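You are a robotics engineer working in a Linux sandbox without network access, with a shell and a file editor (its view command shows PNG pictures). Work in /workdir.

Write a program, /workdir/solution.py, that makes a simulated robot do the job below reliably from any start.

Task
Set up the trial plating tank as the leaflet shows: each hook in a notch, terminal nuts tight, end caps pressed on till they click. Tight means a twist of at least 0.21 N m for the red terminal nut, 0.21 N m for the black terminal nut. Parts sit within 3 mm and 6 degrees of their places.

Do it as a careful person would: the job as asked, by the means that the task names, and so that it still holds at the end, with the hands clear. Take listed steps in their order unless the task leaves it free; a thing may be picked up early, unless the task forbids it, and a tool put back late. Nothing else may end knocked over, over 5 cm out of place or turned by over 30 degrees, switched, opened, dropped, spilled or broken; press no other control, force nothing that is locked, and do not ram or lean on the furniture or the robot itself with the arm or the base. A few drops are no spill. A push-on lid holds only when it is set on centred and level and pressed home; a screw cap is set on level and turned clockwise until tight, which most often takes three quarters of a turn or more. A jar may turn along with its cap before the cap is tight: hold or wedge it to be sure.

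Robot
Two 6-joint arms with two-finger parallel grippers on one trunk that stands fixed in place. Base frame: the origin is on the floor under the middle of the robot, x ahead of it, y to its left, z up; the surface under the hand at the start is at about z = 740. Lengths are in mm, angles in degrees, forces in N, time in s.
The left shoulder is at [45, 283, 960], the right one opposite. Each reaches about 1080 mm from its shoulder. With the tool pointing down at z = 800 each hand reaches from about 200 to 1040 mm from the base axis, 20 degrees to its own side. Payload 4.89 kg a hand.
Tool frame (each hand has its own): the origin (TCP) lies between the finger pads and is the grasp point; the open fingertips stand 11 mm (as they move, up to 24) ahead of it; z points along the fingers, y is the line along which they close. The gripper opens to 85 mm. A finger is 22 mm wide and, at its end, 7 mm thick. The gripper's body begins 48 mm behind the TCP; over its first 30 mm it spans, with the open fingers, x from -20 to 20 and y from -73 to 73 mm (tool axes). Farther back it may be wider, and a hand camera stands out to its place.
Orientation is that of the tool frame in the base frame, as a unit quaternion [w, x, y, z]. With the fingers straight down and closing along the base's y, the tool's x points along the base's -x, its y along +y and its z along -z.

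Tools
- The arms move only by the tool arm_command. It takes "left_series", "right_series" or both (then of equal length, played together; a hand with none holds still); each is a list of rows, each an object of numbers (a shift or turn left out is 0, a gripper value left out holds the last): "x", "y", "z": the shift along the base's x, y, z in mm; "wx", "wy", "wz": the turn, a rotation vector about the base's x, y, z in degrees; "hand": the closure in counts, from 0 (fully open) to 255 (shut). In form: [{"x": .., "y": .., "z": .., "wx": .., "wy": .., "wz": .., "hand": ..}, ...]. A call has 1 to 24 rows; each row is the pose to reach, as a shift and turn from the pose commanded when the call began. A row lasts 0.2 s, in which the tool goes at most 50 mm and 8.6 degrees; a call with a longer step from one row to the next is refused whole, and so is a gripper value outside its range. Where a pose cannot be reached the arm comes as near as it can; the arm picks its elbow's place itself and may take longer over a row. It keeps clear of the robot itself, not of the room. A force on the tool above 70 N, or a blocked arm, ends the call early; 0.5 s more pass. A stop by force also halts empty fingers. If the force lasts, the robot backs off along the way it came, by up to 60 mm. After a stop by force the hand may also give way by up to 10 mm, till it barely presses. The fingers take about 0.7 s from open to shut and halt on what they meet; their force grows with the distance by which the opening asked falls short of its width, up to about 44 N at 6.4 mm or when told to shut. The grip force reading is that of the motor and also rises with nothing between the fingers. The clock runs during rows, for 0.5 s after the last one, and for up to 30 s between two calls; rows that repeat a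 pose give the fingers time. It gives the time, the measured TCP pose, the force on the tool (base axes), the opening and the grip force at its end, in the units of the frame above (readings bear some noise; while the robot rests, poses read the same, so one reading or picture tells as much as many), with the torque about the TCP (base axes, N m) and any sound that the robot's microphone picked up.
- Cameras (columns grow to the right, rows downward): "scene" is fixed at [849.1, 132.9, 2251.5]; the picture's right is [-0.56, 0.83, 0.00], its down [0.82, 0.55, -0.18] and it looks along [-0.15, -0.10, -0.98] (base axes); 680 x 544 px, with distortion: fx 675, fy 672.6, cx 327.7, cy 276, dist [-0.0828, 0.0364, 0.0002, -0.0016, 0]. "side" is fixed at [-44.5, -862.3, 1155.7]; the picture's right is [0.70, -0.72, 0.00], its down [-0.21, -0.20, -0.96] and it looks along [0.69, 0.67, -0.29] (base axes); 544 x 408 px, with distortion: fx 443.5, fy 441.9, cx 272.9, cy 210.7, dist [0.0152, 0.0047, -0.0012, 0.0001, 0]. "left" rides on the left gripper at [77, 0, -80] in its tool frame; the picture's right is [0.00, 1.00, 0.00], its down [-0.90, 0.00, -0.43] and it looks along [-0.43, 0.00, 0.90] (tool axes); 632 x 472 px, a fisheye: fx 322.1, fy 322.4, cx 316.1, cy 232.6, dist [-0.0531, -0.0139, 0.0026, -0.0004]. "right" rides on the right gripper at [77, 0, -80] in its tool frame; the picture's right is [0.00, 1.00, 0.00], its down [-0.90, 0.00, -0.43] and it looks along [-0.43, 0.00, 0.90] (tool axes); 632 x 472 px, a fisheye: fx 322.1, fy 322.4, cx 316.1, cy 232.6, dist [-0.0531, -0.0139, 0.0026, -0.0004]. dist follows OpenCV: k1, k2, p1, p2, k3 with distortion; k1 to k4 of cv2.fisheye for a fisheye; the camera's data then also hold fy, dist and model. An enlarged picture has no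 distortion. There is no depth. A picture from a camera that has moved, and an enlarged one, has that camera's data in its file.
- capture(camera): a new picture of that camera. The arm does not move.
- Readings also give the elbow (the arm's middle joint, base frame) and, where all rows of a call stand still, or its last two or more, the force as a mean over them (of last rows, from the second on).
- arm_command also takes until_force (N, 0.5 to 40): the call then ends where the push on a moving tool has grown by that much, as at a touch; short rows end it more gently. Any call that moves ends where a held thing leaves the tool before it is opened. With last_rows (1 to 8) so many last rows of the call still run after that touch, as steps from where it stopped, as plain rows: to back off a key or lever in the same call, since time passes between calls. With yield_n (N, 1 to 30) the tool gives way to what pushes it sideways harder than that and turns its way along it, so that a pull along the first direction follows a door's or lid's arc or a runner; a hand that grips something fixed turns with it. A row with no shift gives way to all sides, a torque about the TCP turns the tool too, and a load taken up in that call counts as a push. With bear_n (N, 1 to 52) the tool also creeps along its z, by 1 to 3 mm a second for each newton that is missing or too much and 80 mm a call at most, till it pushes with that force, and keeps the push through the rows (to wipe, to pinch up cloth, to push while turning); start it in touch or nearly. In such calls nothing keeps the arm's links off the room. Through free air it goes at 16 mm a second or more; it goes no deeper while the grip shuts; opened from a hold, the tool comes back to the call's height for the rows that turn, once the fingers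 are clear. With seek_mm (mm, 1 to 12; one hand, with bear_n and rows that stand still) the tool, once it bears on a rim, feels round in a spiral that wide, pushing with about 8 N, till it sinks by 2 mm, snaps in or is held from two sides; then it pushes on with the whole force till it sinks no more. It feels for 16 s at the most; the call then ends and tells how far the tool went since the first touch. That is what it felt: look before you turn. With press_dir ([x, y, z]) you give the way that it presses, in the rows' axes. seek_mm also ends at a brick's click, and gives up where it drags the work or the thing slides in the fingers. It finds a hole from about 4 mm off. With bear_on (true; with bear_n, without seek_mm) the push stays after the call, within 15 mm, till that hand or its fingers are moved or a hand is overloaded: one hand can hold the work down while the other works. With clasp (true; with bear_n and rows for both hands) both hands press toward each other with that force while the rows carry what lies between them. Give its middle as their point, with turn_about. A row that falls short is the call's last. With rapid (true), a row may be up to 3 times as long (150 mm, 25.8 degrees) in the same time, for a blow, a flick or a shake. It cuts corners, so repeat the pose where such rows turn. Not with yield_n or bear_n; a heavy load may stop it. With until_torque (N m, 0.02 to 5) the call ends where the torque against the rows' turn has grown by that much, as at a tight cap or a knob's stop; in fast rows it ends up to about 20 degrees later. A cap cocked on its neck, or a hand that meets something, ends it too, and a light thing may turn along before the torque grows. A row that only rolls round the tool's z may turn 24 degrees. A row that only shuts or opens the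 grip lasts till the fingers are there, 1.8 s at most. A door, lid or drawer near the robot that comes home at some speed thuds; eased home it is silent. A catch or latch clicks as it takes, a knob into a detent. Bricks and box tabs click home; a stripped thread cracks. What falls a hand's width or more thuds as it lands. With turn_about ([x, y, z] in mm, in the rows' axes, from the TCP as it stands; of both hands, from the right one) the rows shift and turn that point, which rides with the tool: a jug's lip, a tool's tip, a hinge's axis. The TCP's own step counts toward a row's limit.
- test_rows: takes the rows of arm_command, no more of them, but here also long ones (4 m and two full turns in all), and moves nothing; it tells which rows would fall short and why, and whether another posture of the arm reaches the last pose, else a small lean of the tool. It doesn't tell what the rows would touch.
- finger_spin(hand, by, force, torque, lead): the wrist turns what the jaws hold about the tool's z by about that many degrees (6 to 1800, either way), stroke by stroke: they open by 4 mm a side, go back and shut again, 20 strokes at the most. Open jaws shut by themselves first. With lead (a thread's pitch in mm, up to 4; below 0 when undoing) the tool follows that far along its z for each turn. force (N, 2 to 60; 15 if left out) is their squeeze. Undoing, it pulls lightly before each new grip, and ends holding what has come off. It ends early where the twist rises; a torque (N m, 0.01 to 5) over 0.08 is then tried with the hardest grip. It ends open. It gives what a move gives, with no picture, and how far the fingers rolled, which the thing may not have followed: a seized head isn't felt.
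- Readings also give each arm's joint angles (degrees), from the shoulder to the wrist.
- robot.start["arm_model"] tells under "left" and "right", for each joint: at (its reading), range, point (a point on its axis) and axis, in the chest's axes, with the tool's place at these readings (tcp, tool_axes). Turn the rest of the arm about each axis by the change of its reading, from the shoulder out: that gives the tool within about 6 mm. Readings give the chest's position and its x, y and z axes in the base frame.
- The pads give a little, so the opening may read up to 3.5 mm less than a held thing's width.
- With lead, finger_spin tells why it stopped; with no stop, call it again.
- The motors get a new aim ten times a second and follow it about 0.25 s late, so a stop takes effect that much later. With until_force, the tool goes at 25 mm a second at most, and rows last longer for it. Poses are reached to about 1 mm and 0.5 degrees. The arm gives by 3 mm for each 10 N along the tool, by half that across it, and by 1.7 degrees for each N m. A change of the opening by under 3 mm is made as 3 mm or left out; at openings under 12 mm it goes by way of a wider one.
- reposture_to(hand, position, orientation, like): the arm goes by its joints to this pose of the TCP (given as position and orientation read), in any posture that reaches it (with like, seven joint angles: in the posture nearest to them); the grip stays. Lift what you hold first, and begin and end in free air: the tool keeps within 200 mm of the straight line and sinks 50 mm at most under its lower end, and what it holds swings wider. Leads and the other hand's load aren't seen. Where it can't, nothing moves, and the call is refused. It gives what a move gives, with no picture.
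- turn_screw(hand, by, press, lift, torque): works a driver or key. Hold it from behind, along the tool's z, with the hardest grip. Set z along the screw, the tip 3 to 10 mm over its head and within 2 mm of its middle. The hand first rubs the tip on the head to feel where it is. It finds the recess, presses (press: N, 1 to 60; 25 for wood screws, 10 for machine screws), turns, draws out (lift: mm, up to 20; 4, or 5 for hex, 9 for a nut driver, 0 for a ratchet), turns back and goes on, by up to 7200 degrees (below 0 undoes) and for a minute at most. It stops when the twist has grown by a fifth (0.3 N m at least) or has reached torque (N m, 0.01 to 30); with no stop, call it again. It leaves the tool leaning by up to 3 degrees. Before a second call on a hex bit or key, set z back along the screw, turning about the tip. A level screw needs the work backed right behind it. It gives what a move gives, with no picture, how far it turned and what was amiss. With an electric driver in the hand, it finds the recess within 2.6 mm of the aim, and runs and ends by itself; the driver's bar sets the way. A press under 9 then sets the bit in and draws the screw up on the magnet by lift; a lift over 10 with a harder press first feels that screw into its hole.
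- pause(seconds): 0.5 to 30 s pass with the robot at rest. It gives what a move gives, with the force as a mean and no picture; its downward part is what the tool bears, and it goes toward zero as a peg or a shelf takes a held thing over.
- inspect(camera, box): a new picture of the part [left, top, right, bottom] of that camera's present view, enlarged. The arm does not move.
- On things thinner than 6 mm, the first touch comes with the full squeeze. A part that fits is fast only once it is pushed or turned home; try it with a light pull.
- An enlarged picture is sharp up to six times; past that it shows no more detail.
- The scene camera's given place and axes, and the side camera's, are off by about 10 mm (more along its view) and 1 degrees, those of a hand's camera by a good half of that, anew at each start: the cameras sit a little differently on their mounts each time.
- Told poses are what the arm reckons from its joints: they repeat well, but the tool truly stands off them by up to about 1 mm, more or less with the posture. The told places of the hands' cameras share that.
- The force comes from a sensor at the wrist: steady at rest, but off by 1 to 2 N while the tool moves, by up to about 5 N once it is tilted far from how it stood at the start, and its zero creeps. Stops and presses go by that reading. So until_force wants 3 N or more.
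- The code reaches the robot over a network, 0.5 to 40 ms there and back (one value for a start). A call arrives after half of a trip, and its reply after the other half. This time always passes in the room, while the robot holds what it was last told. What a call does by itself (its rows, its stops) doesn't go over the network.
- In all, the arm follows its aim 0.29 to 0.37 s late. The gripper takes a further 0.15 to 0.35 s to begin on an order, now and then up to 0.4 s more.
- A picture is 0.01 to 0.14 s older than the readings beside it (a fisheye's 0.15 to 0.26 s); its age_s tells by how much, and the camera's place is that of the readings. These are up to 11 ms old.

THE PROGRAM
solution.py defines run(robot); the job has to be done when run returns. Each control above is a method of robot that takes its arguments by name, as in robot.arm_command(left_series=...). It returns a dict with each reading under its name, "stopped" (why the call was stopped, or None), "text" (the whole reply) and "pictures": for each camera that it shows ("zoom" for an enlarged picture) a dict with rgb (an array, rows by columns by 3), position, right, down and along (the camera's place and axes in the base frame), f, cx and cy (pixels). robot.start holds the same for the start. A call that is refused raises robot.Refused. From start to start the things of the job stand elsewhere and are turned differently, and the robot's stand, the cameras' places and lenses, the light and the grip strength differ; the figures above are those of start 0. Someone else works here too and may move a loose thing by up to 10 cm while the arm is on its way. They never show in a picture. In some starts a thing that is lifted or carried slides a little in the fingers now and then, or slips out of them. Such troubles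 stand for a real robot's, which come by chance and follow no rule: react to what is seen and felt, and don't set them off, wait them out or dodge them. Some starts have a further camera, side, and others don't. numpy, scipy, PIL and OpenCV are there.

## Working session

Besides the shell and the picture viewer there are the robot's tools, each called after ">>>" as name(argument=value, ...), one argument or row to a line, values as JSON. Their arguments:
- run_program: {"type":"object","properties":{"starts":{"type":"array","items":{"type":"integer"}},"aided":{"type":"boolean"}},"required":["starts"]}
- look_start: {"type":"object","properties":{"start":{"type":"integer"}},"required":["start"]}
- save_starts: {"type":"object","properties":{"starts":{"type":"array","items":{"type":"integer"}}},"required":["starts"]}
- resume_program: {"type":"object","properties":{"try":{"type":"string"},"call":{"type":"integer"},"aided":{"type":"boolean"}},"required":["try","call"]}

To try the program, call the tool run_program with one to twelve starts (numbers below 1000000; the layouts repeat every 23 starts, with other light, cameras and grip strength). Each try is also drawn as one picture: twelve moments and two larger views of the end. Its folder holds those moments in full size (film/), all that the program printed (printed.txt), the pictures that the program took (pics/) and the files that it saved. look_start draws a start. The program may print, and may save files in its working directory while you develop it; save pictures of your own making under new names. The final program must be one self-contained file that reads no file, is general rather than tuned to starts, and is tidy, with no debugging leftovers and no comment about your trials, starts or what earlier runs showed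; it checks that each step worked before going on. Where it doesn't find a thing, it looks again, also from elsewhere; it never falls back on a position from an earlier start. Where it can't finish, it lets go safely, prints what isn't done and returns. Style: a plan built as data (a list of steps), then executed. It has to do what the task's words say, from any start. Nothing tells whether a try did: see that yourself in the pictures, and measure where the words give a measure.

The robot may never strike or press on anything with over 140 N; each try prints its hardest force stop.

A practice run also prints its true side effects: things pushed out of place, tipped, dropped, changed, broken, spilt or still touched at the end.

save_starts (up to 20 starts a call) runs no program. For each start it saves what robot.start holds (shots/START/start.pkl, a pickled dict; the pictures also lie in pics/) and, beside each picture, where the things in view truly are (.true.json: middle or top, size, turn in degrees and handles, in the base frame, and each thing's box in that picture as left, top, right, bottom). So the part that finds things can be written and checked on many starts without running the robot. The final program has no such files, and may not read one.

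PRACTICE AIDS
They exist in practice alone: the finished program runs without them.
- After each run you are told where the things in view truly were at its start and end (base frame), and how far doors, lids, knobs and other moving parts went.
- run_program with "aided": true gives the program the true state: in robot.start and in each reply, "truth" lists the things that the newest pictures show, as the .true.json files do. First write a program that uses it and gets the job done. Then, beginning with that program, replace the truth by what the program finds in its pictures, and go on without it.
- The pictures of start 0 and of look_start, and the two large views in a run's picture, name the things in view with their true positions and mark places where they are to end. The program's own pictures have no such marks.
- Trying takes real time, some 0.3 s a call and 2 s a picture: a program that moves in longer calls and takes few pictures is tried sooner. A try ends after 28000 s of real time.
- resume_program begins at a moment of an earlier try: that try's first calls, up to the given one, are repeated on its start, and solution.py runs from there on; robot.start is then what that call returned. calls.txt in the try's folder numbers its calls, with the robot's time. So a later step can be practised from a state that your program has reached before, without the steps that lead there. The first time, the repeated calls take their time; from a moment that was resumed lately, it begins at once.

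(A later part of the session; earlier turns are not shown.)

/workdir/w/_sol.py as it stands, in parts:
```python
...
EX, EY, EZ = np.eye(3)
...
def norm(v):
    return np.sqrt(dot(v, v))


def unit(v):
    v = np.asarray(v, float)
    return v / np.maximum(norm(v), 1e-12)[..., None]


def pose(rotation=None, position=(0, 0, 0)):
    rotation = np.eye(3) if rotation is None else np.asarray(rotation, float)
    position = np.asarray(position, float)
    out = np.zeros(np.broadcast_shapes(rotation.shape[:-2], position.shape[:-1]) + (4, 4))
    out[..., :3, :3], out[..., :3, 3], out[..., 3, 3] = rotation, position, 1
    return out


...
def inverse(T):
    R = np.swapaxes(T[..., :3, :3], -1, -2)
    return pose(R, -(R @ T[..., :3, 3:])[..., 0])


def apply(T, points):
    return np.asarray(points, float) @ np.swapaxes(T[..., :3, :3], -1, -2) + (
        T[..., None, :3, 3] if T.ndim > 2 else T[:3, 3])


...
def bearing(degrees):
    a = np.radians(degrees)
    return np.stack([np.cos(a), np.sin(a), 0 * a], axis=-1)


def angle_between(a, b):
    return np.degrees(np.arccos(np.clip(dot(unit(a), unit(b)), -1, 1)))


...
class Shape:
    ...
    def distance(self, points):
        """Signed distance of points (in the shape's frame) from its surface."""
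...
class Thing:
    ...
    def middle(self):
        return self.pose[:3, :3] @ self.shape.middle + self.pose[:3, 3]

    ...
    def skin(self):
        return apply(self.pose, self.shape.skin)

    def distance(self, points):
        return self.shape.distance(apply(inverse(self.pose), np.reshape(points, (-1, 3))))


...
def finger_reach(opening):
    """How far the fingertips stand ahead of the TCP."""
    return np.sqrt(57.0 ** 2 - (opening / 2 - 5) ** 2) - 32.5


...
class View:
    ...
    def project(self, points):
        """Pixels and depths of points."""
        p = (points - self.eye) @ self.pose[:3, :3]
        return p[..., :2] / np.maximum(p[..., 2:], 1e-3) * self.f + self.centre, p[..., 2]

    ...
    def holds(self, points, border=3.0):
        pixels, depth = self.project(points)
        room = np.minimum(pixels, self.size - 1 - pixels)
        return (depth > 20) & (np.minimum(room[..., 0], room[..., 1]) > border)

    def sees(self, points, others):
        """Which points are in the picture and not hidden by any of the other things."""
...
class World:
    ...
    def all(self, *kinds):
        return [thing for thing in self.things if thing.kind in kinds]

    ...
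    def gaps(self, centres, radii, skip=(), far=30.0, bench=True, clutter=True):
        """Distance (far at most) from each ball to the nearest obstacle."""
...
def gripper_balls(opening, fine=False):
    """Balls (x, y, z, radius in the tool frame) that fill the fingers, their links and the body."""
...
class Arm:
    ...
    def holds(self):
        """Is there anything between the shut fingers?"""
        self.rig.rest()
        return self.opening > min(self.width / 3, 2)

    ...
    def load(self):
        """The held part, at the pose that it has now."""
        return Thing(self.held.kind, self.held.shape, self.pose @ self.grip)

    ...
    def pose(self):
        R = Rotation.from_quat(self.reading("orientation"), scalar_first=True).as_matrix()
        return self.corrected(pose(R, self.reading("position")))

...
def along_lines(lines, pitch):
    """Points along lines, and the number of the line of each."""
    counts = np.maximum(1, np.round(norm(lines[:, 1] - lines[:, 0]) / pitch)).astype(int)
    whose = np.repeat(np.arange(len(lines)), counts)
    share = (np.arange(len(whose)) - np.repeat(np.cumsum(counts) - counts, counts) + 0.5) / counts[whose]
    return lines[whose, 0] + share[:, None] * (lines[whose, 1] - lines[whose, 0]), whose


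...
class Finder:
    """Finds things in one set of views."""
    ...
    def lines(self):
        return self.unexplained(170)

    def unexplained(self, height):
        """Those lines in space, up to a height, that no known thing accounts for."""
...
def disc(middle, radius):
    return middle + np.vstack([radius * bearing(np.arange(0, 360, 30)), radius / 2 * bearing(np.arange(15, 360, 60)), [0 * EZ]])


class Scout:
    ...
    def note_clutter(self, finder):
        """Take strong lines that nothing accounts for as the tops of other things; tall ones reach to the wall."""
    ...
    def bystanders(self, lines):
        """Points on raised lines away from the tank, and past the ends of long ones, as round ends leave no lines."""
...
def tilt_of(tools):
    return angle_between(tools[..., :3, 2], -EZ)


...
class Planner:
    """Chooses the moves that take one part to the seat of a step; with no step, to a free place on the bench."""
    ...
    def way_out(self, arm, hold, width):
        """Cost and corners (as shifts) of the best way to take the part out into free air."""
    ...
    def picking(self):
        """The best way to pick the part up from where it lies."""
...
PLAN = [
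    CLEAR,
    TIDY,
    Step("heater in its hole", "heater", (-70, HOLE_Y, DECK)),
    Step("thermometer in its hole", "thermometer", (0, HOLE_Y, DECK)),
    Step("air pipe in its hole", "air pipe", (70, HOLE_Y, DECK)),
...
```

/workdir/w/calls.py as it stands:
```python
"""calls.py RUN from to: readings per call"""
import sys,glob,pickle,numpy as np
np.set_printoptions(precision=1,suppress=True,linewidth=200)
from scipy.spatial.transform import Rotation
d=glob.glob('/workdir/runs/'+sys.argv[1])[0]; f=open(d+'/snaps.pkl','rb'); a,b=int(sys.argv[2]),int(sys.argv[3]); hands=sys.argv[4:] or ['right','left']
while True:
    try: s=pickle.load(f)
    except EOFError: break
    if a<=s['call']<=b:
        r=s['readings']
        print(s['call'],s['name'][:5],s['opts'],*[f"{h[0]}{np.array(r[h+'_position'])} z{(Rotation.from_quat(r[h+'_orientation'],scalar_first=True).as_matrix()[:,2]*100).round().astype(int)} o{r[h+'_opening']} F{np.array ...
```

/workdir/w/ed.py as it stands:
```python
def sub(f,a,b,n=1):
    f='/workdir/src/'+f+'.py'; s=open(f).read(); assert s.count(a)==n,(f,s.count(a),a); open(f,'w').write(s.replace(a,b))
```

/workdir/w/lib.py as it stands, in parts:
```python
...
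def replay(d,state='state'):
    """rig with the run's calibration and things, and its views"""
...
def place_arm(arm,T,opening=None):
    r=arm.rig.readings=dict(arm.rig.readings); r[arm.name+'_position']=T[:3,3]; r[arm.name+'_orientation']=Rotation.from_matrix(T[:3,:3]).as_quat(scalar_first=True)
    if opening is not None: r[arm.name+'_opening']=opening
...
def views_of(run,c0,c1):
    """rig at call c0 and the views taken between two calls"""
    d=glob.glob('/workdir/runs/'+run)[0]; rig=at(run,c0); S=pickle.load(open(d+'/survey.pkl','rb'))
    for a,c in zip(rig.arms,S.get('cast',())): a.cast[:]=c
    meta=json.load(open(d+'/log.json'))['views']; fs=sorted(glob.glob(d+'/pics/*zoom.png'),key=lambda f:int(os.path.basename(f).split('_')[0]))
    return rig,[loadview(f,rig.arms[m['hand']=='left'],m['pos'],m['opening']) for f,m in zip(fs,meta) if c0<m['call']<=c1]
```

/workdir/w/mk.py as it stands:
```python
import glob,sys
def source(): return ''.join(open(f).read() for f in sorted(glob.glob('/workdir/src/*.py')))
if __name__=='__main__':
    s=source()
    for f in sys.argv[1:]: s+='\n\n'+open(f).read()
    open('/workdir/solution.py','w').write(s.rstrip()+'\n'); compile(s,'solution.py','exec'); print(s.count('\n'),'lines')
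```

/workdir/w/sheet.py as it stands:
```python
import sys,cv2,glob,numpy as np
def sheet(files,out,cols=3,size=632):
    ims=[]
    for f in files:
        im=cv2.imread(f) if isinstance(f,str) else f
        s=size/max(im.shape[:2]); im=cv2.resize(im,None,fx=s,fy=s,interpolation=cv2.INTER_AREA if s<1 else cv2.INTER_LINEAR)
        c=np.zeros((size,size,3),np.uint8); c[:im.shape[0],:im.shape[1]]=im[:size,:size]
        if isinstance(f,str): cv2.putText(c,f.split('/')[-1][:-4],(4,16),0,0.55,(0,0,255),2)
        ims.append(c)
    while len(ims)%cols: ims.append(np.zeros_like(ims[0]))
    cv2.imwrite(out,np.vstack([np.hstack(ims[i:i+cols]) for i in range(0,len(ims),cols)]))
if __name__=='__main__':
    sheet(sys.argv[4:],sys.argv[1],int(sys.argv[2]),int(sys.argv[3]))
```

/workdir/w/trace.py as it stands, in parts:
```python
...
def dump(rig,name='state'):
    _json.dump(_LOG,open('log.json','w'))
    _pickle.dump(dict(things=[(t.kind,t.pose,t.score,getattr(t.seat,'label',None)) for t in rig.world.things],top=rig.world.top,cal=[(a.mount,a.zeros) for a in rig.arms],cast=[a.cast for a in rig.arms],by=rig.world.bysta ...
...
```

View /workdir/runs/030_start110/film.png

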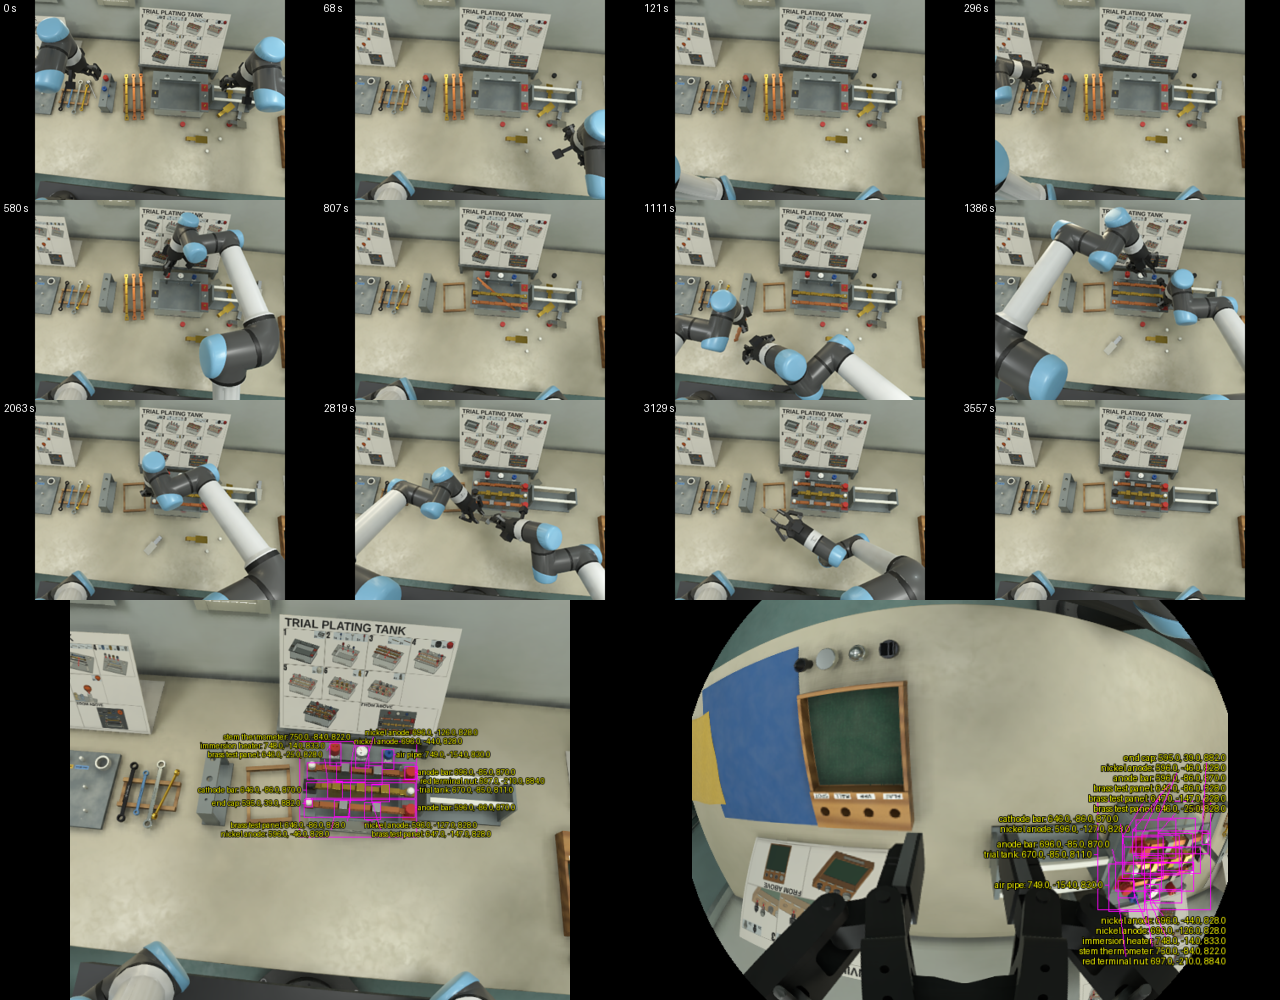

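```bash
cd /workdir; python3 w/calls.py 030_start110 241 287 left | cut -c1-170; cat w/sh.py
```

```text
242 arm_c {} l[746.3 -14.4 964. ] z[   1    0 -100] o36.1 F[ 0.  -0.2 -0.1] q[23 47  0 49 97 90 38]  
243 arm_c {} l[746.2 -14.2 964.3] z[   1    0 -100] o45.9 F[-0.1 -0.2 -0.2] q[23 47  0 49 97 90 38]  
244 arm_c {} l[692.  416.2 836. ] z[ 31  20 -93] o45.9 F[ 0.5 -0.1  0.5] q[ -8  29   0 113 161  99  22]  
245 pause {'seconds': 0.5} l[692.1 416.2 836. ] z[ 31  20 -93] o45.9 F[ 0.7 -0.1  0.5] q[ -8  29   0 113 161  99  22]  
247 arm_c {} l[691.9 415.2 835.9] z[ 32  20 -93] o45.9 F[0.4 0.  0.3] q[ -8  29   0 113 162  99  22]  
248 arm_c {} l[691.9 415.8 835.9] z[ 32  20 -93] o45.9 F[0.9 0.  0.3] q[ -8  29   0 113 162  99  22]  
249 arm_c {} l[692.1 416.  836.1] z[ 31  19 -93] o45.9 F[0.5 0.1 0.3] q[ -9  29   0 113 161  98  22]  
250 arm_c {'until_force': 8} l[714.8 430.1 770.8] z[ 32  20 -93] o45.9 F[0.3 0.  0.2] q[-10  38   0 110 169  98  21]  
251 arm_c {} l[714.8 430.  770.9] z[ 32  20 -93] o31.6 F[-0.1 -0.1  0.1] q[-10  38   0 110 169  98  21]  
252 arm_c {'until_force': 12} l[714.5 429.9 818.3] z[ 32  20 -93] o0.0 F[0.7 0.2 0. ] q[-10  33   0 110 163  98  21] stopped in row 10 (left hand): the held thing left th
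253 pause {'seconds': 0.5} l[714.5 430.  818.6] z[ 32  20 -93] o0.0 F[0.5 0.1 0.1] q[-10  33   0 110 163  98  21]  
254 arm_c {'until_force': 12} l[692.4 416.4 883.1] z[ 32  20 -93] o0.0 F[ 0.1 -0.1 -0.3] q[ -9  24   0 111 155  98  22]  
255 arm_c {} l[692.4 416.4 883.1] z[ 32  20 -93] o84.8 F[ 0.3 -0.1 -0.3] q[ -9  24   0 111 155  98  22]  
256 arm_c {} l[603.  318.4 958.1] z[ 31  29 -90] o84.8 F[ 0.7 -0.2  0.3] q[  4   9   0 117 144 108  85]  
257 pause {'seconds': 0.5} l[603.  318.4 958.1] z[ 32  29 -90] o84.8 F[ 1.   0.1 -0.1] q[  4   9   0 117 144 108  85]  
259 arm_c {} l[708.6 372.1 983.6] z[ -8   9 -99] o84.8 F[ 0.2 -0.5 -0.2] q[ -6  25   0  81 103  96 128]  
260 pause {'seconds': 0.5} l[708.5 372.1 983.6] z[ -7   9 -99] o84.8 F[ 0.1 -0.5  0. ] q[ -6  25   0  82 103  96 128]  
262 arm_c {} l[690.6 475.9 976.5] z[  2 -28 -96] o84.8 F[-0.4 -0.1 -0.3] q[-23  22   0  89 105  74 164]  
263 pause {'seconds': 0.5} l[690.7 475.9 976.4] z[  2 -28 -96] o84.8 F[-0.2  0.1 -0.5] q[-23  22   0  89 105  74 163]  
265 arm_c {} l[572.4 498.5 942.1] z[ 49 -44 -75] o84.8 F[-0.3  0.5 -0.5] q[-43   4   0 129 137  49  88]  
266 pause {'seconds': 0.5} l[572.6 498.6 942. ] z[ 48 -44 -75] o84.8 F[-0.3  0.6 -0.6] q[-43   4   0 129 137  49  88]  
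268 arm_c {} l[518.9 446.7 923.5] z[ 60 -18 -78] o84.8 F[ 0.1  1.  -0.1] q[-37  -4   0 148 169  59 -32]  
269 pause {'seconds': 0.5} l[518.8 446.7 923.4] z[ 60 -18 -78] o84.8 F[0. 1. 0.] q[-37  -4   0 148 169  59 -32]  
271 arm_c {} l[786.6 300.2 920.2] z[-40  42 -81] o84.8 F[ 0.2 -1.   0. ] q[  6  59   0  34  64 112 141]  
272 arm_c {} l[785.5 286.6 922.8] z[-41  47 -78] o84.8 F[ 0.9 -1.3  0. ] q[  8  61   0  29  59 114 149]  
273 pause {'seconds': 0.5} l[785.4 286.5 923.2] z[-41  47 -78] o84.8 F[ 0.5 -1.5  0.3] q[  8  61   0  28  59 114 149]  
275 arm_c {} l[785.4 286.5 923.2] z[-41  47 -78] o45.9 F[ 0.6 -1.5  0.2] q[  8  61   0  28  59 114 149]  
276 arm_c {} l[690.1 410.8 835.5] z[ 34  17 -92] o45.9 F[ 0.7  0.1 -0.1] q[ -9  28   0 114 164  96  15]  
277 pause {'seconds': 0.5} l[690.2 410.5 835.7] z[ 34  17 -92] o45.9 F[0.7 0.3 0.2] q[ -9  28   0 114 164  96  15]  
279 arm_c {} l[690.2 410.5 835.6] z[ 34  17 -92] o45.9 F[0.6 0.1 0.6] q[ -9  28   0 114 164  96  15]  
280 arm_c {} l[690.3 411.5 835.9] z[ 34  17 -93] o45.9 F[0.6 0.2 0.2] q[ -9  28   0 114 163  96  15]  
281 arm_c {} l[689.9 411.  834.6] z[ 34  16 -93] o45.9 F[ 0.9 -0.1 -0.1] q[ -9  28   0 114 164  96  15]  
282 arm_c {'until_force': 8} l[714.6 421.8 771.7] z[ 34  16 -93] o45.9 F[0.4 0.1 0.8] q[-10  38   0 111 171  96  14]  
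283 arm_c {'until_force': 4} l[713.9 422.5 770.9] z[ 33  17 -93] o45.9 F[ 0.2 -0.2  0.2] q[-10  38   0 111 170  96  15]  
284 arm_c {} l[713.8 422.6 770.9] z[ 33  17 -93] o31.1 F[0.2 0.1 0.3] q[-10  38   0 111 170  96  15]  
285 arm_c {'until_force': 12} l[714.2 423.  840.6] z[ 33  17 -93] o31.1 F[ 0.3  0.5 -1. ] q[-10  30   0 110 161  96  15]  
286 pause {'seconds': 0.5} l[714.3 423.  840.4] z[ 33  17 -93] o31.1 F[ 0.3  0.3 -1.1] q[-10  30   0 110 161  96  15]  
import json,sys,glob,os
sys.path.insert(0,'/workdir/w')
from sheet import sheet
r=glob.glob('/workdir/runs/'+sys.argv[1])[0]; c0=int(sys.argv[2]); n=int(sys.argv[3]) if len(sys.argv)>3 else 6
meta=json.load(open(f'{r}/log.json'))['views']
fs=sorted(glob.glob(f'{r}/pics/*zoom.png'),key=lambda f:int(os.path.basename(f).split('_')[0]))
sheet([f for f,m in zip(fs,meta) if m['call']>c0][:n],'/workdir/w/a.png',3,int(sys.argv[4]) if len(sys.argv)>4 else 360)
```

```bash
cd /workdir; python3 w/sh.py 030_start110 241 9 420
```

```text
(no output)
```

View /workdir/w/a.png

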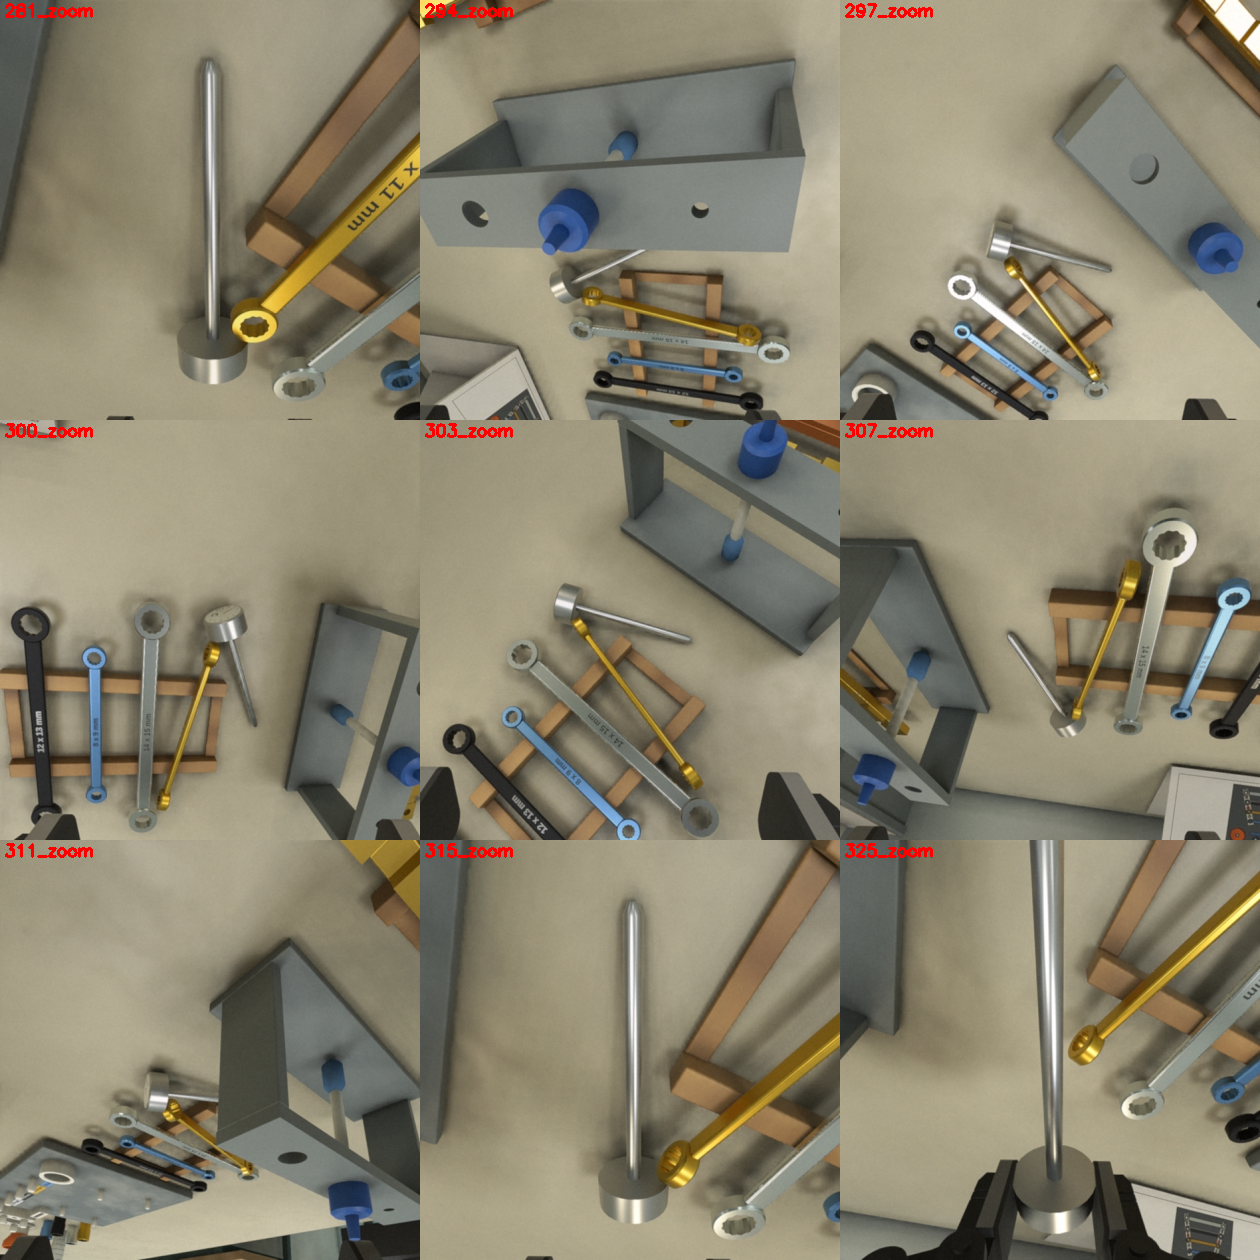

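```bash
cd /workdir; export OMP_NUM_THREADS=1 OPENBLAS_NUM_THREADS=1; cat w/q17.py; cat > w/q22.py <<'E'
from lib import *
run=sys.argv[1]; c=int(sys.argv[2])
rig,V=views_of(run,c,c+8); W=rig.world
t=W.all('thermometer')[0]
P=W.bystanders.data; P=P[norm(P-t.pose[:3,3])<60]
print(t.pose.round(2)); print(len(P)); L=apply(inverse(t.pose),P); d=t.distance(P); o=np.argsort(d)[:12]
print(np.c_[P[o],d[o]].round(1))
v=V[0]; im=v.rgb[:,:,::-1].copy()
for p in v.project(P)[0]: cv2.circle(im,tuple((p*16).astype(int)),28,(255,0,255),-1,cv2.LINE_AA,4)
m=Planner(rig,t,PLAN[3]).picking(); print(m.cost,m.way_out, apply(m.hold,EZ*finger_reach(m.width)), angle_between(m.hold[:3,2],-EZ))
b=gripper_balls(m.width+m.gape,True); C=apply(t.pose@m.hold,b[:,:3])
for p in v.project(C[C[:,2]<775])[0]: cv2.circle(im,tuple((p*16).astype(int)),20,(0,255,0),-1,cv2.LINE_AA,4)
cv2.imwrite('/workdir/w/a.png',cv2.resize(im,None,fx=1.5,fy=1.5))
E
cd w; python3 q22.py 030_start110 241; grep -n "def gripper_balls" -A28 ../src/*.py | cut -d- -f3- | head -60
```

```text
from lib import *
def desc(m):
    h=m.hold; tip=h[:3,3]+h[:3,2]*finger_reach(m.width)
    return f"{m.action} {m.arm.name[0]} c{m.cost:.1f} w{m.width:.0f} tip{tip.round().astype(int).tolist()} rel{tilt_of(h):.0f} tilt{tilt_of(m.pose@h):.0f}"
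for run in sys.argv[1:]:
    d='/workdir/runs/'+run; rig,V=replay(d,'survey'); F=Finder(rig.world,V['over'][:42])
    if os.path.exists(d+'/lines.pkl'): F._lines=pickle.load(open(d+'/lines.pkl','rb'))
    else: pickle.dump(F.unexplained(400),open(d+'/lines.pkl','wb'))
    for a in rig.arms: place_arm(a,a.home)
    th=rig.world.all('thermometer')[0]
    for new in (0,1):
        if new: Scout(rig).note_clutter(F)
        m=Planner(rig,th,PLAN[3]).picking(); b=gripper_balls(m.width+m.gape,True)
        print(run,len(rig.world.clutter.data),desc(m),(rig.world.bystanders.query(apply(th.pose@m.hold,b[:,:3]))[0]-b[:,3]).min().round(1),rig.world.bystanders.n)
[[ -0.53  -0.1    0.84 712.22]
 [  0.85  -0.06   0.52 428.55]
 [ -0.     0.99   0.12 755.39]
 [  0.     0.     0.     1.  ]]
60
[[700.1 434.  756.8   7.2]
 [695.7 442.2 757.2   7.9]
 [666.8 415.8 752.7  10.5]
 [695.1 434.1 756.8  11.1]
 [668.  418.6 752.9  12.2]
 [662.9 415.7 752.4  12.5]
 [690.7 442.3 757.2  12.9]
 [690.1 434.2 756.8  13.9]
 [658.9 415.5 752.1  14.4]
 [668.1 422.4 752.9  15.3]
 [685.1 434.3 756.8  16.7]
 [657.1 418.2 751.5  17.5]]
5.3880888429206735 [[ 0.  0. 70.]] [ 0.   -6.76 10.81] 105.00000000000001
../src/40_arm.py:18:def gripper_balls(opening, fine=False):
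    """Balls (x, y, z, radius in the tool frame) that fill the fingers, their links and the body."""
    h, tip = opening / 2, finger_reach(opening)
    elbow = [np.interp(opening, (0, 18, 45, 85), v) for v in ((55, 58, 61, 63), (-64, -68, -75, -88))]
    links = [np.linspace(a, b, n) for a, b, n in (((h + 7.5, tip - 45), (12.5, -77), 5), (elbow, (35, -92), 3),
                                                  ((h + 7.5, tip - 45), (h + 27, tip - 50), 3),
                                                  ((h + 27, tip - 50), elbow, 5))]
    if fine:
        half = [(x, h + 3.5, tip - z, 3.5) for x in np.linspace(-7.5, 7.5, 4) for z in np.linspace(3.5, 35, 7)]
        half += [(x, h + y, tip - 1, 1) for x in np.linspace(-8, 8, 5) for y in (1, 6)]
        half += [(x, h + 9.5, tip - z, 4.3) for x in (-3, 3) for z in np.linspace(10, 42, 6)]
        half += [(x, y, z, 8.5) for x in (-13, 0, 13) for y, z in np.vstack(links)]
    else:
        half = [(x, h + 5, tip - z, 9) for x in (-5, 5) for z in (6, 18, 30)]
        half += [(0, y, z, 20) for y, z in (links[0][1], links[3][0], links[3][-1])]
    return np.vstack([half, np.array(half) * (1, -1, 1, 1), BODY_BALLS + (0, 0, 0, 3 * fine)])


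class Arm:
    """rig holds the robot, the latest readings, the world and both arms. held is the part in the
    fingers, grip its pose in the tool frame and width its size between the pads; the grip is firm
    if it is known well enough to seat the part. claims are tool poses that the other arm keeps off."""

    def __init__(self, rig, name):
        self.rig, self.name, self.side = rig, name, 1 if name == "right" else -1
        start = rig.robot.start
        self.base = np.add(start["chest position"], start["arm_model"][name]["point"][0])
        self.limits = np.delete(np.array(start["arm_model"][name]["range"]), 2, 0).T + [[6], [-6]]
        self.limits[1, 0], self.limits[0, 2], self.limits[:, 4] = 60, 14, (22, 158)
```

View /workdir/w/a.png

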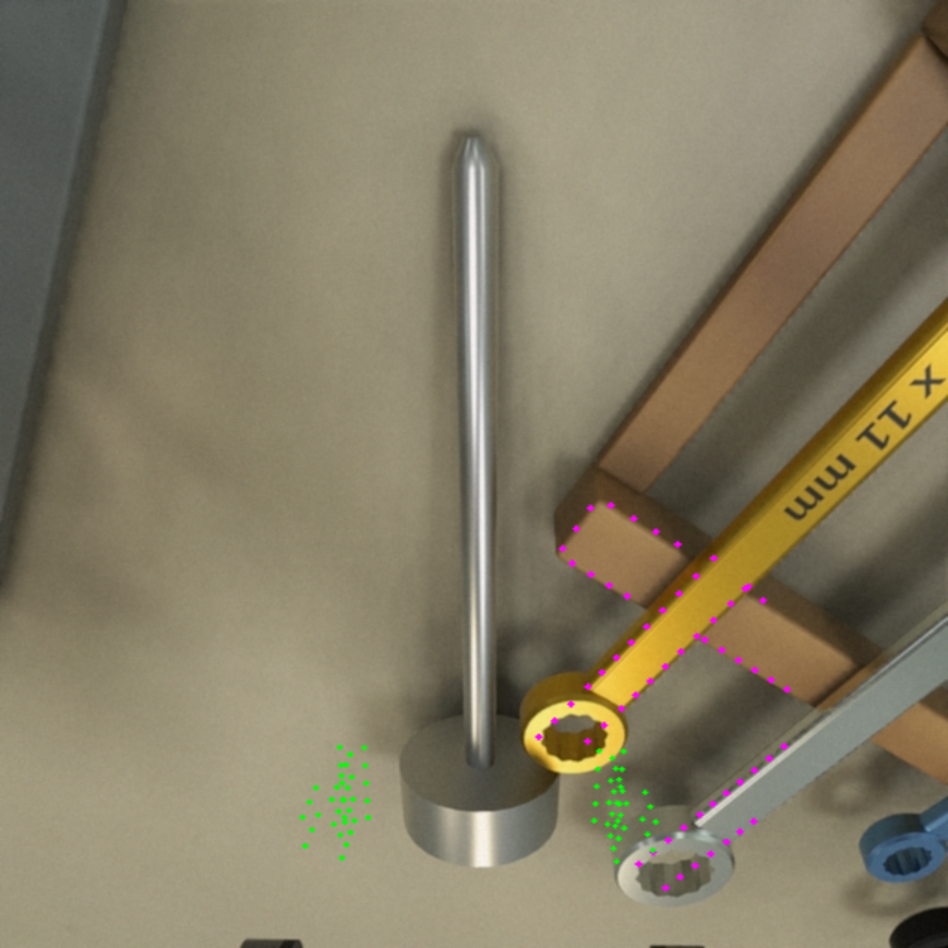

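```bash
cd /workdir; export OMP_NUM_THREADS=1 OPENBLAS_NUM_THREADS=1; cp -r src src_ctx12; ls -d runs/*_start{18,41,64,87,110} 2>/dev/null; ls runs/*_start{41,64,87,110}/lines.pkl 2>/dev/null; cat > w/q23.py <<'E'
from lib import *
def desc(m):
    h=m.hold; tip=h[:3,3]+h[:3,2]*finger_reach(m.width)
    return f"{m.action} {m.arm.name[0]} c{m.cost:.1f} w{m.width:.0f} g{m.gape:.0f} tip{tip.round().astype(int).tolist()} rel{tilt_of(h):.0f} tilt{tilt_of(m.pose@h):.0f} out{m.way_out.round().astype(int).tolist()}"
def ring(c,r,h):
    a=bearing(np.arange(0,360,10)); return np.vstack([c+a*r+EZ*z for z in np.linspace(-h,h,5)])
for run in sys.argv[1:]:
    d='/workdir/runs/'+run; rig,V=replay(d,'survey'); F=Finder(rig.world,V['over'][:42])
    if os.path.exists(d+'/lines.pkl'): F._lines=pickle.load(open(d+'/lines.pkl','rb'))
    else: pickle.dump(F.unexplained(400),open(d+'/lines.pkl','wb'))
    for a in rig.arms: place_arm(a,a.home)
    th=rig.world.all('thermometer')[0]
    Scout(rig).note_clutter(F)
    R=cKDTree(np.vstack([ring(np.array([699,440,758.]),9.5,4)]))
    t0=time.time(); m=Planner(rig,th,PLAN[3]).picking(); out=[]
    for g in (m.gape,0):
        b=gripper_balls(m.width+g,True); C=apply(th.pose@m.hold,b[:,:3])
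        out+=[(rig.world.bystanders.query(C)[0]-b[:,3]).min().round(1),(R.query(C)[0]-b[:,3]).min().round(1)]
    print(run,len(rig.world.clutter.data),rig.world.bystanders.n,desc(m),out,round(time.time()-t0,1))
E
cd w; python3 q23.py $(cd ../runs; ls -d 0[23]*_start{41,64,87,110})
```

```text
runs/012_start18
runs/024_start41
runs/025_start41
runs/026_start41
runs/027_start64
runs/029_start87
runs/030_start110
runs/024_start41/lines.pkl
runs/027_start64/lines.pkl
runs/029_start87/lines.pkl
024_start41 8935 313 pick l c5.1 w6 g14 tip[0, -4, -61] rel75 tilt7 out[[0, 0, 70]] [np.float64(5.3), np.float64(27.8), np.float64(8.7), np.float64(28.2)] 0.8Traceback (most recent call last):
  File "/workdir/w/q23.py", line 8, in <module>
    d='/workdir/runs/'+run; rig,V=replay(d,'survey'); F=Finder(rig.world,V['over'][:42])
                                                                         ~^^^^^^^^
KeyError: 'over'
```

```bash
cd /workdir/w; export OMP_NUM_THREADS=1 OPENBLAS_NUM_THREADS=1; R="024_start41 027_start64 029_start87 030_start110"; python3 q23.py $R | sed 's/np.float64//g'; cat > e1.py <<'E'
from ed import sub
sub('60_scout','''        """Points on raised lines away from the tank, and past the ends of long ones, as round ends leave no lines."""
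        lines = lines[lines[..., 2].min(1) > self.world.top + 6]
        long = lines[norm(lines[:, 1] - lines[:, 0]) > 50]
        ends = np.reshape([long + past * unit(long - long[:, ::-1]) for past in range(2, 23, 5)], (-1, 3))
        points = np.vstack([along_lines(lines, 4)[0], ends])
''','''        """Points on raised lines away from the tank, and round the ends of long ones, as round ends leave no lines."""
        lines = lines[lines[..., 2].min(1) > self.world.top + 6]
        long = lines[norm(lines[:, 1] - lines[:, 0]) > 50]
        ends = disc((long + 18 * unit(long - long[:, ::-1]))[:, :, None], 11)
        points = np.vstack([along_lines(lines, 4)[0], ends.reshape(-1, 3)])
''')
E
python3 e1.py; python3 lib.py; echo; python3 q23.py $R | sed 's/np.float64//g'
```

```text
024_start41 8935 313 pick l c5.1 w6 g14 tip[0, -4, -61] rel75 tilt7 out[[0, 0, 70]] [(5.3), (27.8), (8.7), (28.2)] 0.9
027_start64 8987 561 pick l c7.4 w32 g14 tip[-2, -6, 5] rel60 tilt26 out[[0, 0, 5], [27, 51, 121]] [(9.2), (-0.0), (6.2), (-2.4)] 0.7
029_start87 8473 712 pick l c5.5 w32 g14 tip[0, -7, 11] rel105 tilt23 out[[0, 0, 70]] [(5.5), (-2.0), (3.0), (-3.1)] 0.7
030_start110 8351 506 pick l c5.4 w32 g14 tip[0, -7, 11] rel105 tilt22 out[[0, 0, 70]] [(6.0), (-2.5), (3.4), (-3.3)] 0.7

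024_start41 8935 542 pick l c6.1 w6 g14 tip[0, -7, -62] rel75 tilt7 out[[0, 0, 70]] [(5.0), (26.2), (8.5), (26.6)] 0.7
027_start64 8987 898 pick l c10.9 w32 g14 tip[-2, -6, 5] rel60 tilt26 out[[0, 0, 5], [27, 51, 121]] [(-0.8), (-0.0), (-1.4), (-2.4)] 0.8
029_start87 8473 1145 pick l c7.8 w6 g14 tip[0, -4, -61] rel75 tilt7 out[[0, 0, 70]] [(-1.1), (28.0), (2.5), (28.2)] 0.7
030_start110 8351 771 pick l c7.8 w32 g14 tip[2, -3, 8] rel75 tilt30 out[[0, 0, 70]] [(9.3), (4.8), (6.3), (0.3)] 0.9
```

```bash
cd /workdir/w; export OMP_NUM_THREADS=1 OPENBLAS_NUM_THREADS=1; cat > q24.py <<'E'
from lib import *
rig,V=views_of('030_start110',255,274); W=rig.world; print(len(V))
rig2,V2=views_of('030_start110',274,280); W.things=rig2.world.things
F=Finder(W,V); L,w=F.unexplained(60); k=(L[...,2].min(1)>W.top+5); L,w=L[k],w[k]
P,who=along_lines(L,2); v=V2[0]; im=cv2.resize(v.rgb[:,:,::-1].copy(),None,fx=1.5,fy=1.5)
for p,ww in zip(v.project(P)[0],w[who]): cv2.circle(im,tuple((p*1.5*16).astype(int)),28,(255,0,255) if ww>5 else (0,0,255) if ww>2.5 else (255,128,0),-1,cv2.LINE_AA,4)
cv2.imwrite('/workdir/w/a.png',im)
E
python3 q24.py; sed -n 1,60p ../src/55_detect.py | grep -n "def \|class " ; grep -n "def \|class " ../src/55_detect.py ../src/20_fit.py
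```

```text
6
5:def corners(lines, reach):
17:def distinct(poses, shape, count, apart=4.0):
27:def corner_guesses(shape, lines, weights, shortest, admits, count):
../src/55_detect.py:5:def corners(lines, reach):
../src/55_detect.py:17:def distinct(poses, shape, count, apart=4.0):
../src/55_detect.py:27:def corner_guesses(shape, lines, weights, shortest, admits, count):
../src/55_detect.py:62:def rod_guesses(shape, lines, weights, views, admits):
../src/55_detect.py:78:def spot_guesses(kind, spot, top):
../src/55_detect.py:97:def colour_spots(views, top):
../src/55_detect.py:116:def crossings(rays, top, within=7.0):
../src/55_detect.py:142:def colours_at(points, views, others):
../src/55_detect.py:150:def colour_cast(world, views):
../src/55_detect.py:158:def tint_of(points, views, others):
../src/55_detect.py:181:def twins(kind, T):
../src/55_detect.py:194:class Finder:
../src/55_detect.py:197:    def __init__(self, world, views):
../src/55_detect.py:202:    def lines(self):
../src/55_detect.py:205:    def unexplained(self, height):
../src/55_detect.py:215:    def spots(self, tint):
../src/55_detect.py:225:    def possible(self, kind, poses, give=4.0, skip=()):
../src/55_detect.py:239:    def showing(self, shape, T, others, count):
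../src/55_detect.py:250:    def tested(self, kind, T, rough=False, skip=()):
../src/55_detect.py:271:    def best_twin(self, kinds, T, skip=()):
../src/55_detect.py:276:    def at_spots(self, kind, tint):
../src/55_detect.py:285:    def plausible(self, kind, poses):
../src/55_detect.py:289:    def guesses(self, kind):
../src/55_detect.py:314:    def find(self, kind, count, least):
../src/55_detect.py:330:    def add(self, thing):
../src/20_fit.py:5:class View:
../src/20_fit.py:9:    def __init__(self, picture, hand, told, cast):
../src/20_fit.py:17:    def eye(self):
../src/20_fit.py:20:    def project(self, points):
../src/20_fit.py:25:    def rays(self, pixels):
../src/20_fit.py:29:    def holds(self, points, border=3.0):
../src/20_fit.py:34:    def sees(self, points, others):
../src/20_fit.py:48:    def lab(self):
../src/20_fit.py:51:    def slopes(self):
../src/20_fit.py:62:    def edges_near(self, pixels, normals, reach):
../src/20_fit.py:81:def edge_terms(view, points, tangents, pivot, reach):
../src/20_fit.py:92:def visible_edges(shape, T, view, others=(), thin=1):
../src/20_fit.py:99:def nudged(T, step, pivot):
../src/20_fit.py:107:def fit(shape, T, views, others=(), reaches=(2, 1, 0.5), slack=FREE, axes=np.eye(3), pivot=None, thin=1):
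../src/20_fit.py:135:def glance(points, tangents, poses, view, reach):
../src/20_fit.py:145:def slid(shape, T, views, others):
../src/20_fit.py:154:def rolled(kind, T, views, others):
../src/20_fit.py:166:def support(tally):
```

View /workdir/w/a.png

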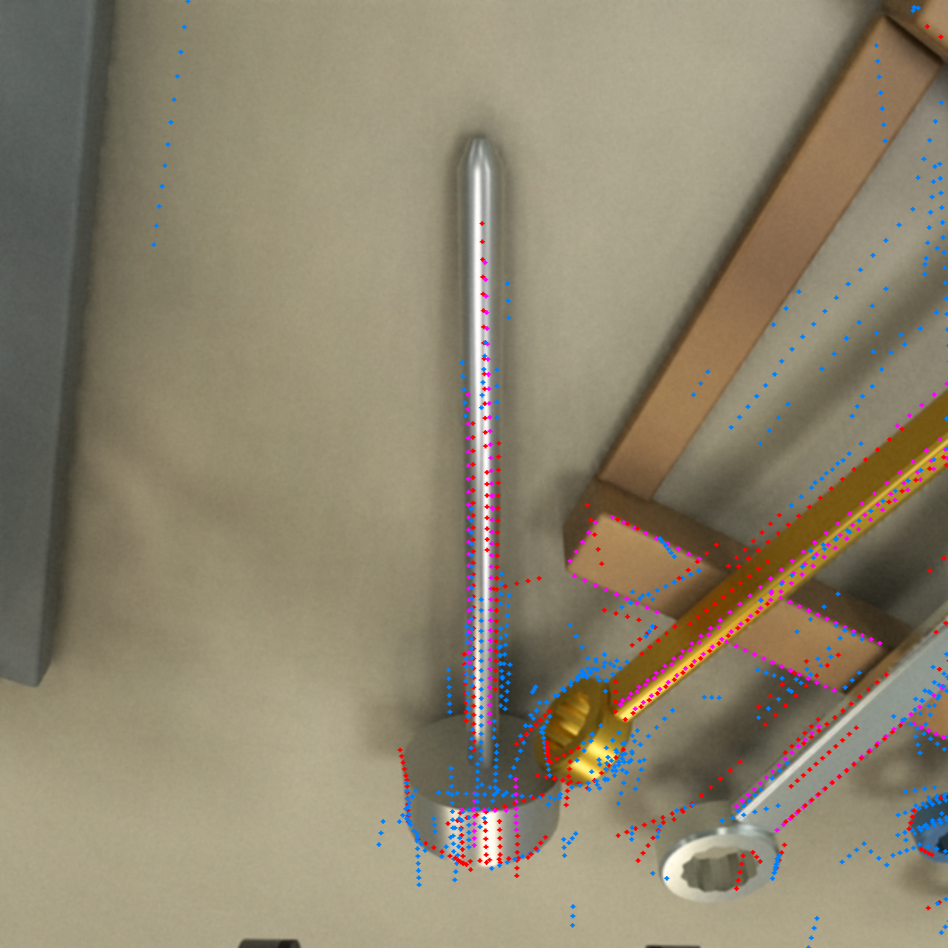

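```bash
cd /workdir/w; export OMP_NUM_THREADS=1 OPENBLAS_NUM_THREADS=1; sed -n 1,62p ../src/20_fit.py; sed -n 97,115p ../src/55_detect.py;  sed -n 142,157p ../src/55_detect.py
```

```text
# ---------------------------------------------------------------------------------------------
# Pictures, and fitting a shape to their edges
# ---------------------------------------------------------------------------------------------

class View:
    """An enlarged (undistorted) picture with its camera's pose and colour cast, and the tool's
    pose as told; blinds hide part of it."""

    def __init__(self, picture, hand, told, cast):
        self.told, self.pose, self.cast = told, None, cast
        self.hand, self.rgb, self.blinds = hand, picture["rgb"], []
        self.f, self.centre = picture["f"], np.array([picture["cx"], picture["cy"]], float)
        self.size = np.array(self.rgb.shape[1::-1])
        self._slopes = None

    @property
    def eye(self):
        return self.pose[:3, 3]

    def project(self, points):
        """Pixels and depths of points."""
        p = (points - self.eye) @ self.pose[:3, :3]
        return p[..., :2] / np.maximum(p[..., 2:], 1e-3) * self.f + self.centre, p[..., 2]

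    def rays(self, pixels):
        flat = (pixels - self.centre) / self.f
        return unit(np.concatenate([flat, np.ones(flat.shape[:-1] + (1,))], -1)) @ self.pose[:3, :3].T

    def holds(self, points, border=3.0):
        pixels, depth = self.project(points)
        room = np.minimum(pixels, self.size - 1 - pixels)
        return (depth > 20) & (np.minimum(room[..., 0], room[..., 1]) > border)

    def sees(self, points, others):
        """Which points are in the picture and not hidden by any of the other things."""
        seen = self.holds(points)
        if not seen.any():
            return seen
        middle = points[seen].mean(0)
        reach, others = norm(points[seen] - middle).max(), [*self.blinds, *others]
        poses, bounds = np.array([other.pose for other in others]), np.array([other.shape.bounds for other in others])
        ends = (np.array([middle, self.eye]) - poses[:, None, :3, 3]) @ poses[:, :3, :3]
        a, b = ((bounds[:, k] + pad - ends[:, 0]) / (ends[:, 1] - ends[:, 0] + 1e-9) for k, pad in enumerate((-reach, reach)))
        for k in np.nonzero(np.minimum(a, b).max(1, initial=0) < np.maximum(a, b).min(1, initial=1))[0]:
            seen[seen] = ~others[k].shape.hides((points[seen] - poses[k, :3, 3]) @ poses[k, :3, :3], ends[k, 1])
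        return seen

    def lab(self):
        return cv2.cvtColor(self.rgb.astype(np.float32) / 255, cv2.COLOR_RGB2Lab)

    def slopes(self):
        """Structure tensor of the colours over the root of its trace, in 64ths of the picture's own grain."""
        if self._slopes is None:
            image = cv2.GaussianBlur(np.sqrt(self.rgb.astype(np.float32) + 12) * 24, (0, 0), 0.8)
            gx, gy = (cv2.Scharr(image, cv2.CV_32F, *order, scale=1 / 32) for order in ((1, 0), (0, 1)))
            tensor = np.dstack([(gx * gx).sum(2), (gx * gy).sum(2), (gy * gy).sum(2)])
            trace = tensor[..., :1] + tensor[..., 2:] + 1e-3
            grain = np.percentile(trace[::3, ::3], 40) + 0.5
            self._slopes = np.clip(64 * tensor / np.sqrt(trace * grain), -3e4, 3e4).astype(np.int16)
        return self._slopes

    def edges_near(self, pixels, normals, reach):
def colour_spots(views, top):
    """Points in space at which several views show a small round patch of each tint."""
    peaks = {tint: [] for tint in BLENDS}
    for number, view in enumerate(views):
        scale = view.f / ((view.eye[2] - top) / max(-view.rays(view.size / 2)[2], 0.4))
        shrink = min(1, 4 / 7.5 / scale)
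        lab = cv2.resize(view.lab(), None, fx=shrink, fy=shrink, interpolation=cv2.INTER_AREA)
        for tint, (blend, least, blur) in BLENDS.items():
            size = blur * scale * shrink
            smooth = cv2.GaussianBlur(lab @ np.float32(blend), (0, 0), size)
            xx, yy, xy = (cv2.Sobel(smooth, cv2.CV_32F, *order) / 4 for order in ((2, 0), (0, 2), (1, 1)))
            bulge = (-(xx + yy) / 2 - np.hypot((xx - yy) / 2, xy)) * 2 * size ** 2
            rows, columns = np.nonzero((bulge == cv2.dilate(bulge, np.ones((9, 9)))) & (bulge > least))
            best = np.argsort(-bulge[rows, columns])[:30]
            rays = view.rays((np.c_[columns, rows][best] + 0.5) / shrink - 0.5)
            peaks[tint] += [np.r_[number, view.eye, ray, b] for ray, b in zip(rays, bulge[rows, columns][best])]
    return {tint: crossings(np.array(rays).reshape(-1, 8), top) for tint, rays in peaks.items()}


def colours_at(points, views, others):
    colours = [np.zeros((0, 3))]
    for view in views:
        columns, rows = view.project(points[view.sees(points, others)])[0].round().astype(int).T
        colours.append((view.rgb[rows, columns] + 4.0) / view.cast)
    return np.concatenate(colours)


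def colour_cast(world, views):
    """The tinge that light and camera lend to these views, judged by the tank, which is grey."""
    skin = world.tank.skin[::3]
    colours = colours_at(skin[skin[:, 2] > world.top + 10], views, world.without(world.tank))
    green, blue = np.median(colours[:, 1:] / colours[:, :2], axis=0) / (1.04, 0.95) if len(colours) > 200 else (1, 1)
    return 1 / green, 1, blue
```

```bash
cd /workdir/w; export OMP_NUM_THREADS=1 OPENBLAS_NUM_THREADS=1; cat > q25.py <<'E'
from lib import *
def solid(world, views, cells):
    votes, seen_by = np.zeros(len(cells)), np.zeros(len(cells))
    for view in views:
        if view.holds(cells).mean() < 0.3: continue
        seen = view.sees(cells, world.things)
        if seen.sum() < 20: continue
        image = np.log(cv2.GaussianBlur(view.rgb, (0, 0), 1).astype(np.float32) + 8)
        edges = cv2.morphologyEx(image, cv2.MORPH_GRADIENT, np.ones((3, 3)))
        columns, rows = view.project(cells[seen])[0].round().astype(int).T
        ground = np.median(image[::8, ::8].reshape(-1, 3), 0)
        d = image[rows, columns] - ground
        shade = d.mean(1)
        votes[seen] += (norm(d - shade[:, None]) > 0.08) | (np.abs(shade + 0.15) > 0.35) | (edges[rows, columns].max(1) > 0.08)
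        seen_by += seen
    return (votes > 0.85 * seen_by) & (seen_by > 3), seen_by
ims=[]
for run in sys.argv[1:]:
    d='/workdir/runs/'+run; rig,V=replay(d,'survey'); W=rig.world
    th=W.all('thermometer')[0]; t0=time.time()
    lo,hi=th.skin.min(0)-45,th.skin.max(0)+45
    cells=np.mgrid[lo[0]:hi[0]:3,lo[1]:hi[1]:3,W.top+10:W.top+30:6].reshape(3,-1).T
    cells=cells[W.gaps(cells,0,bench=False,clutter=False)>2]
    k,n=solid(W,V['over'][:42],cells); print(run,len(cells),k.sum(),np.median(n),round(time.time()-t0,1))
    v=min(V['over'][:42],key=lambda v:angle_between(v.eye-th.middle,EZ)+100*(not v.holds(th.middle[None],60)[0]))
    im=cv2.resize(v.rgb[:,:,::-1].copy(),None,fx=3,fy=3,interpolation=cv2.INTER_CUBIC)
    for p,z in zip(v.project(cells[k])[0],cells[k,2]-W.top): cv2.circle(im,tuple(((p*3+1)*16).astype(int)),22,[(255,0,255),(0,0,255),(0,255,0),(255,128,0)][int(round((z-10)/6))],-1,cv2.LINE_AA,4)
    ims.append(cv2.getRectSubPix(im,(620,620),tuple(map(float,v.project(th.middle)[0]*3))))
while len(ims)%2: ims.append(ims[0]*0)
cv2.imwrite('/workdir/w/a.png',np.vstack([np.hstack(ims[i:i+2]) for i in range(0,len(ims),2)]))
E
python3 q25.py 024_start41 027_start64 029_start87 030_start110
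```

```text
024_start41 14413 3626 9.0 0.2
027_start64 14199 3783 12.0 0.2
029_start87 14226 3671 12.0 0.2
030_start110 14411 3672 11.0 0.2
```

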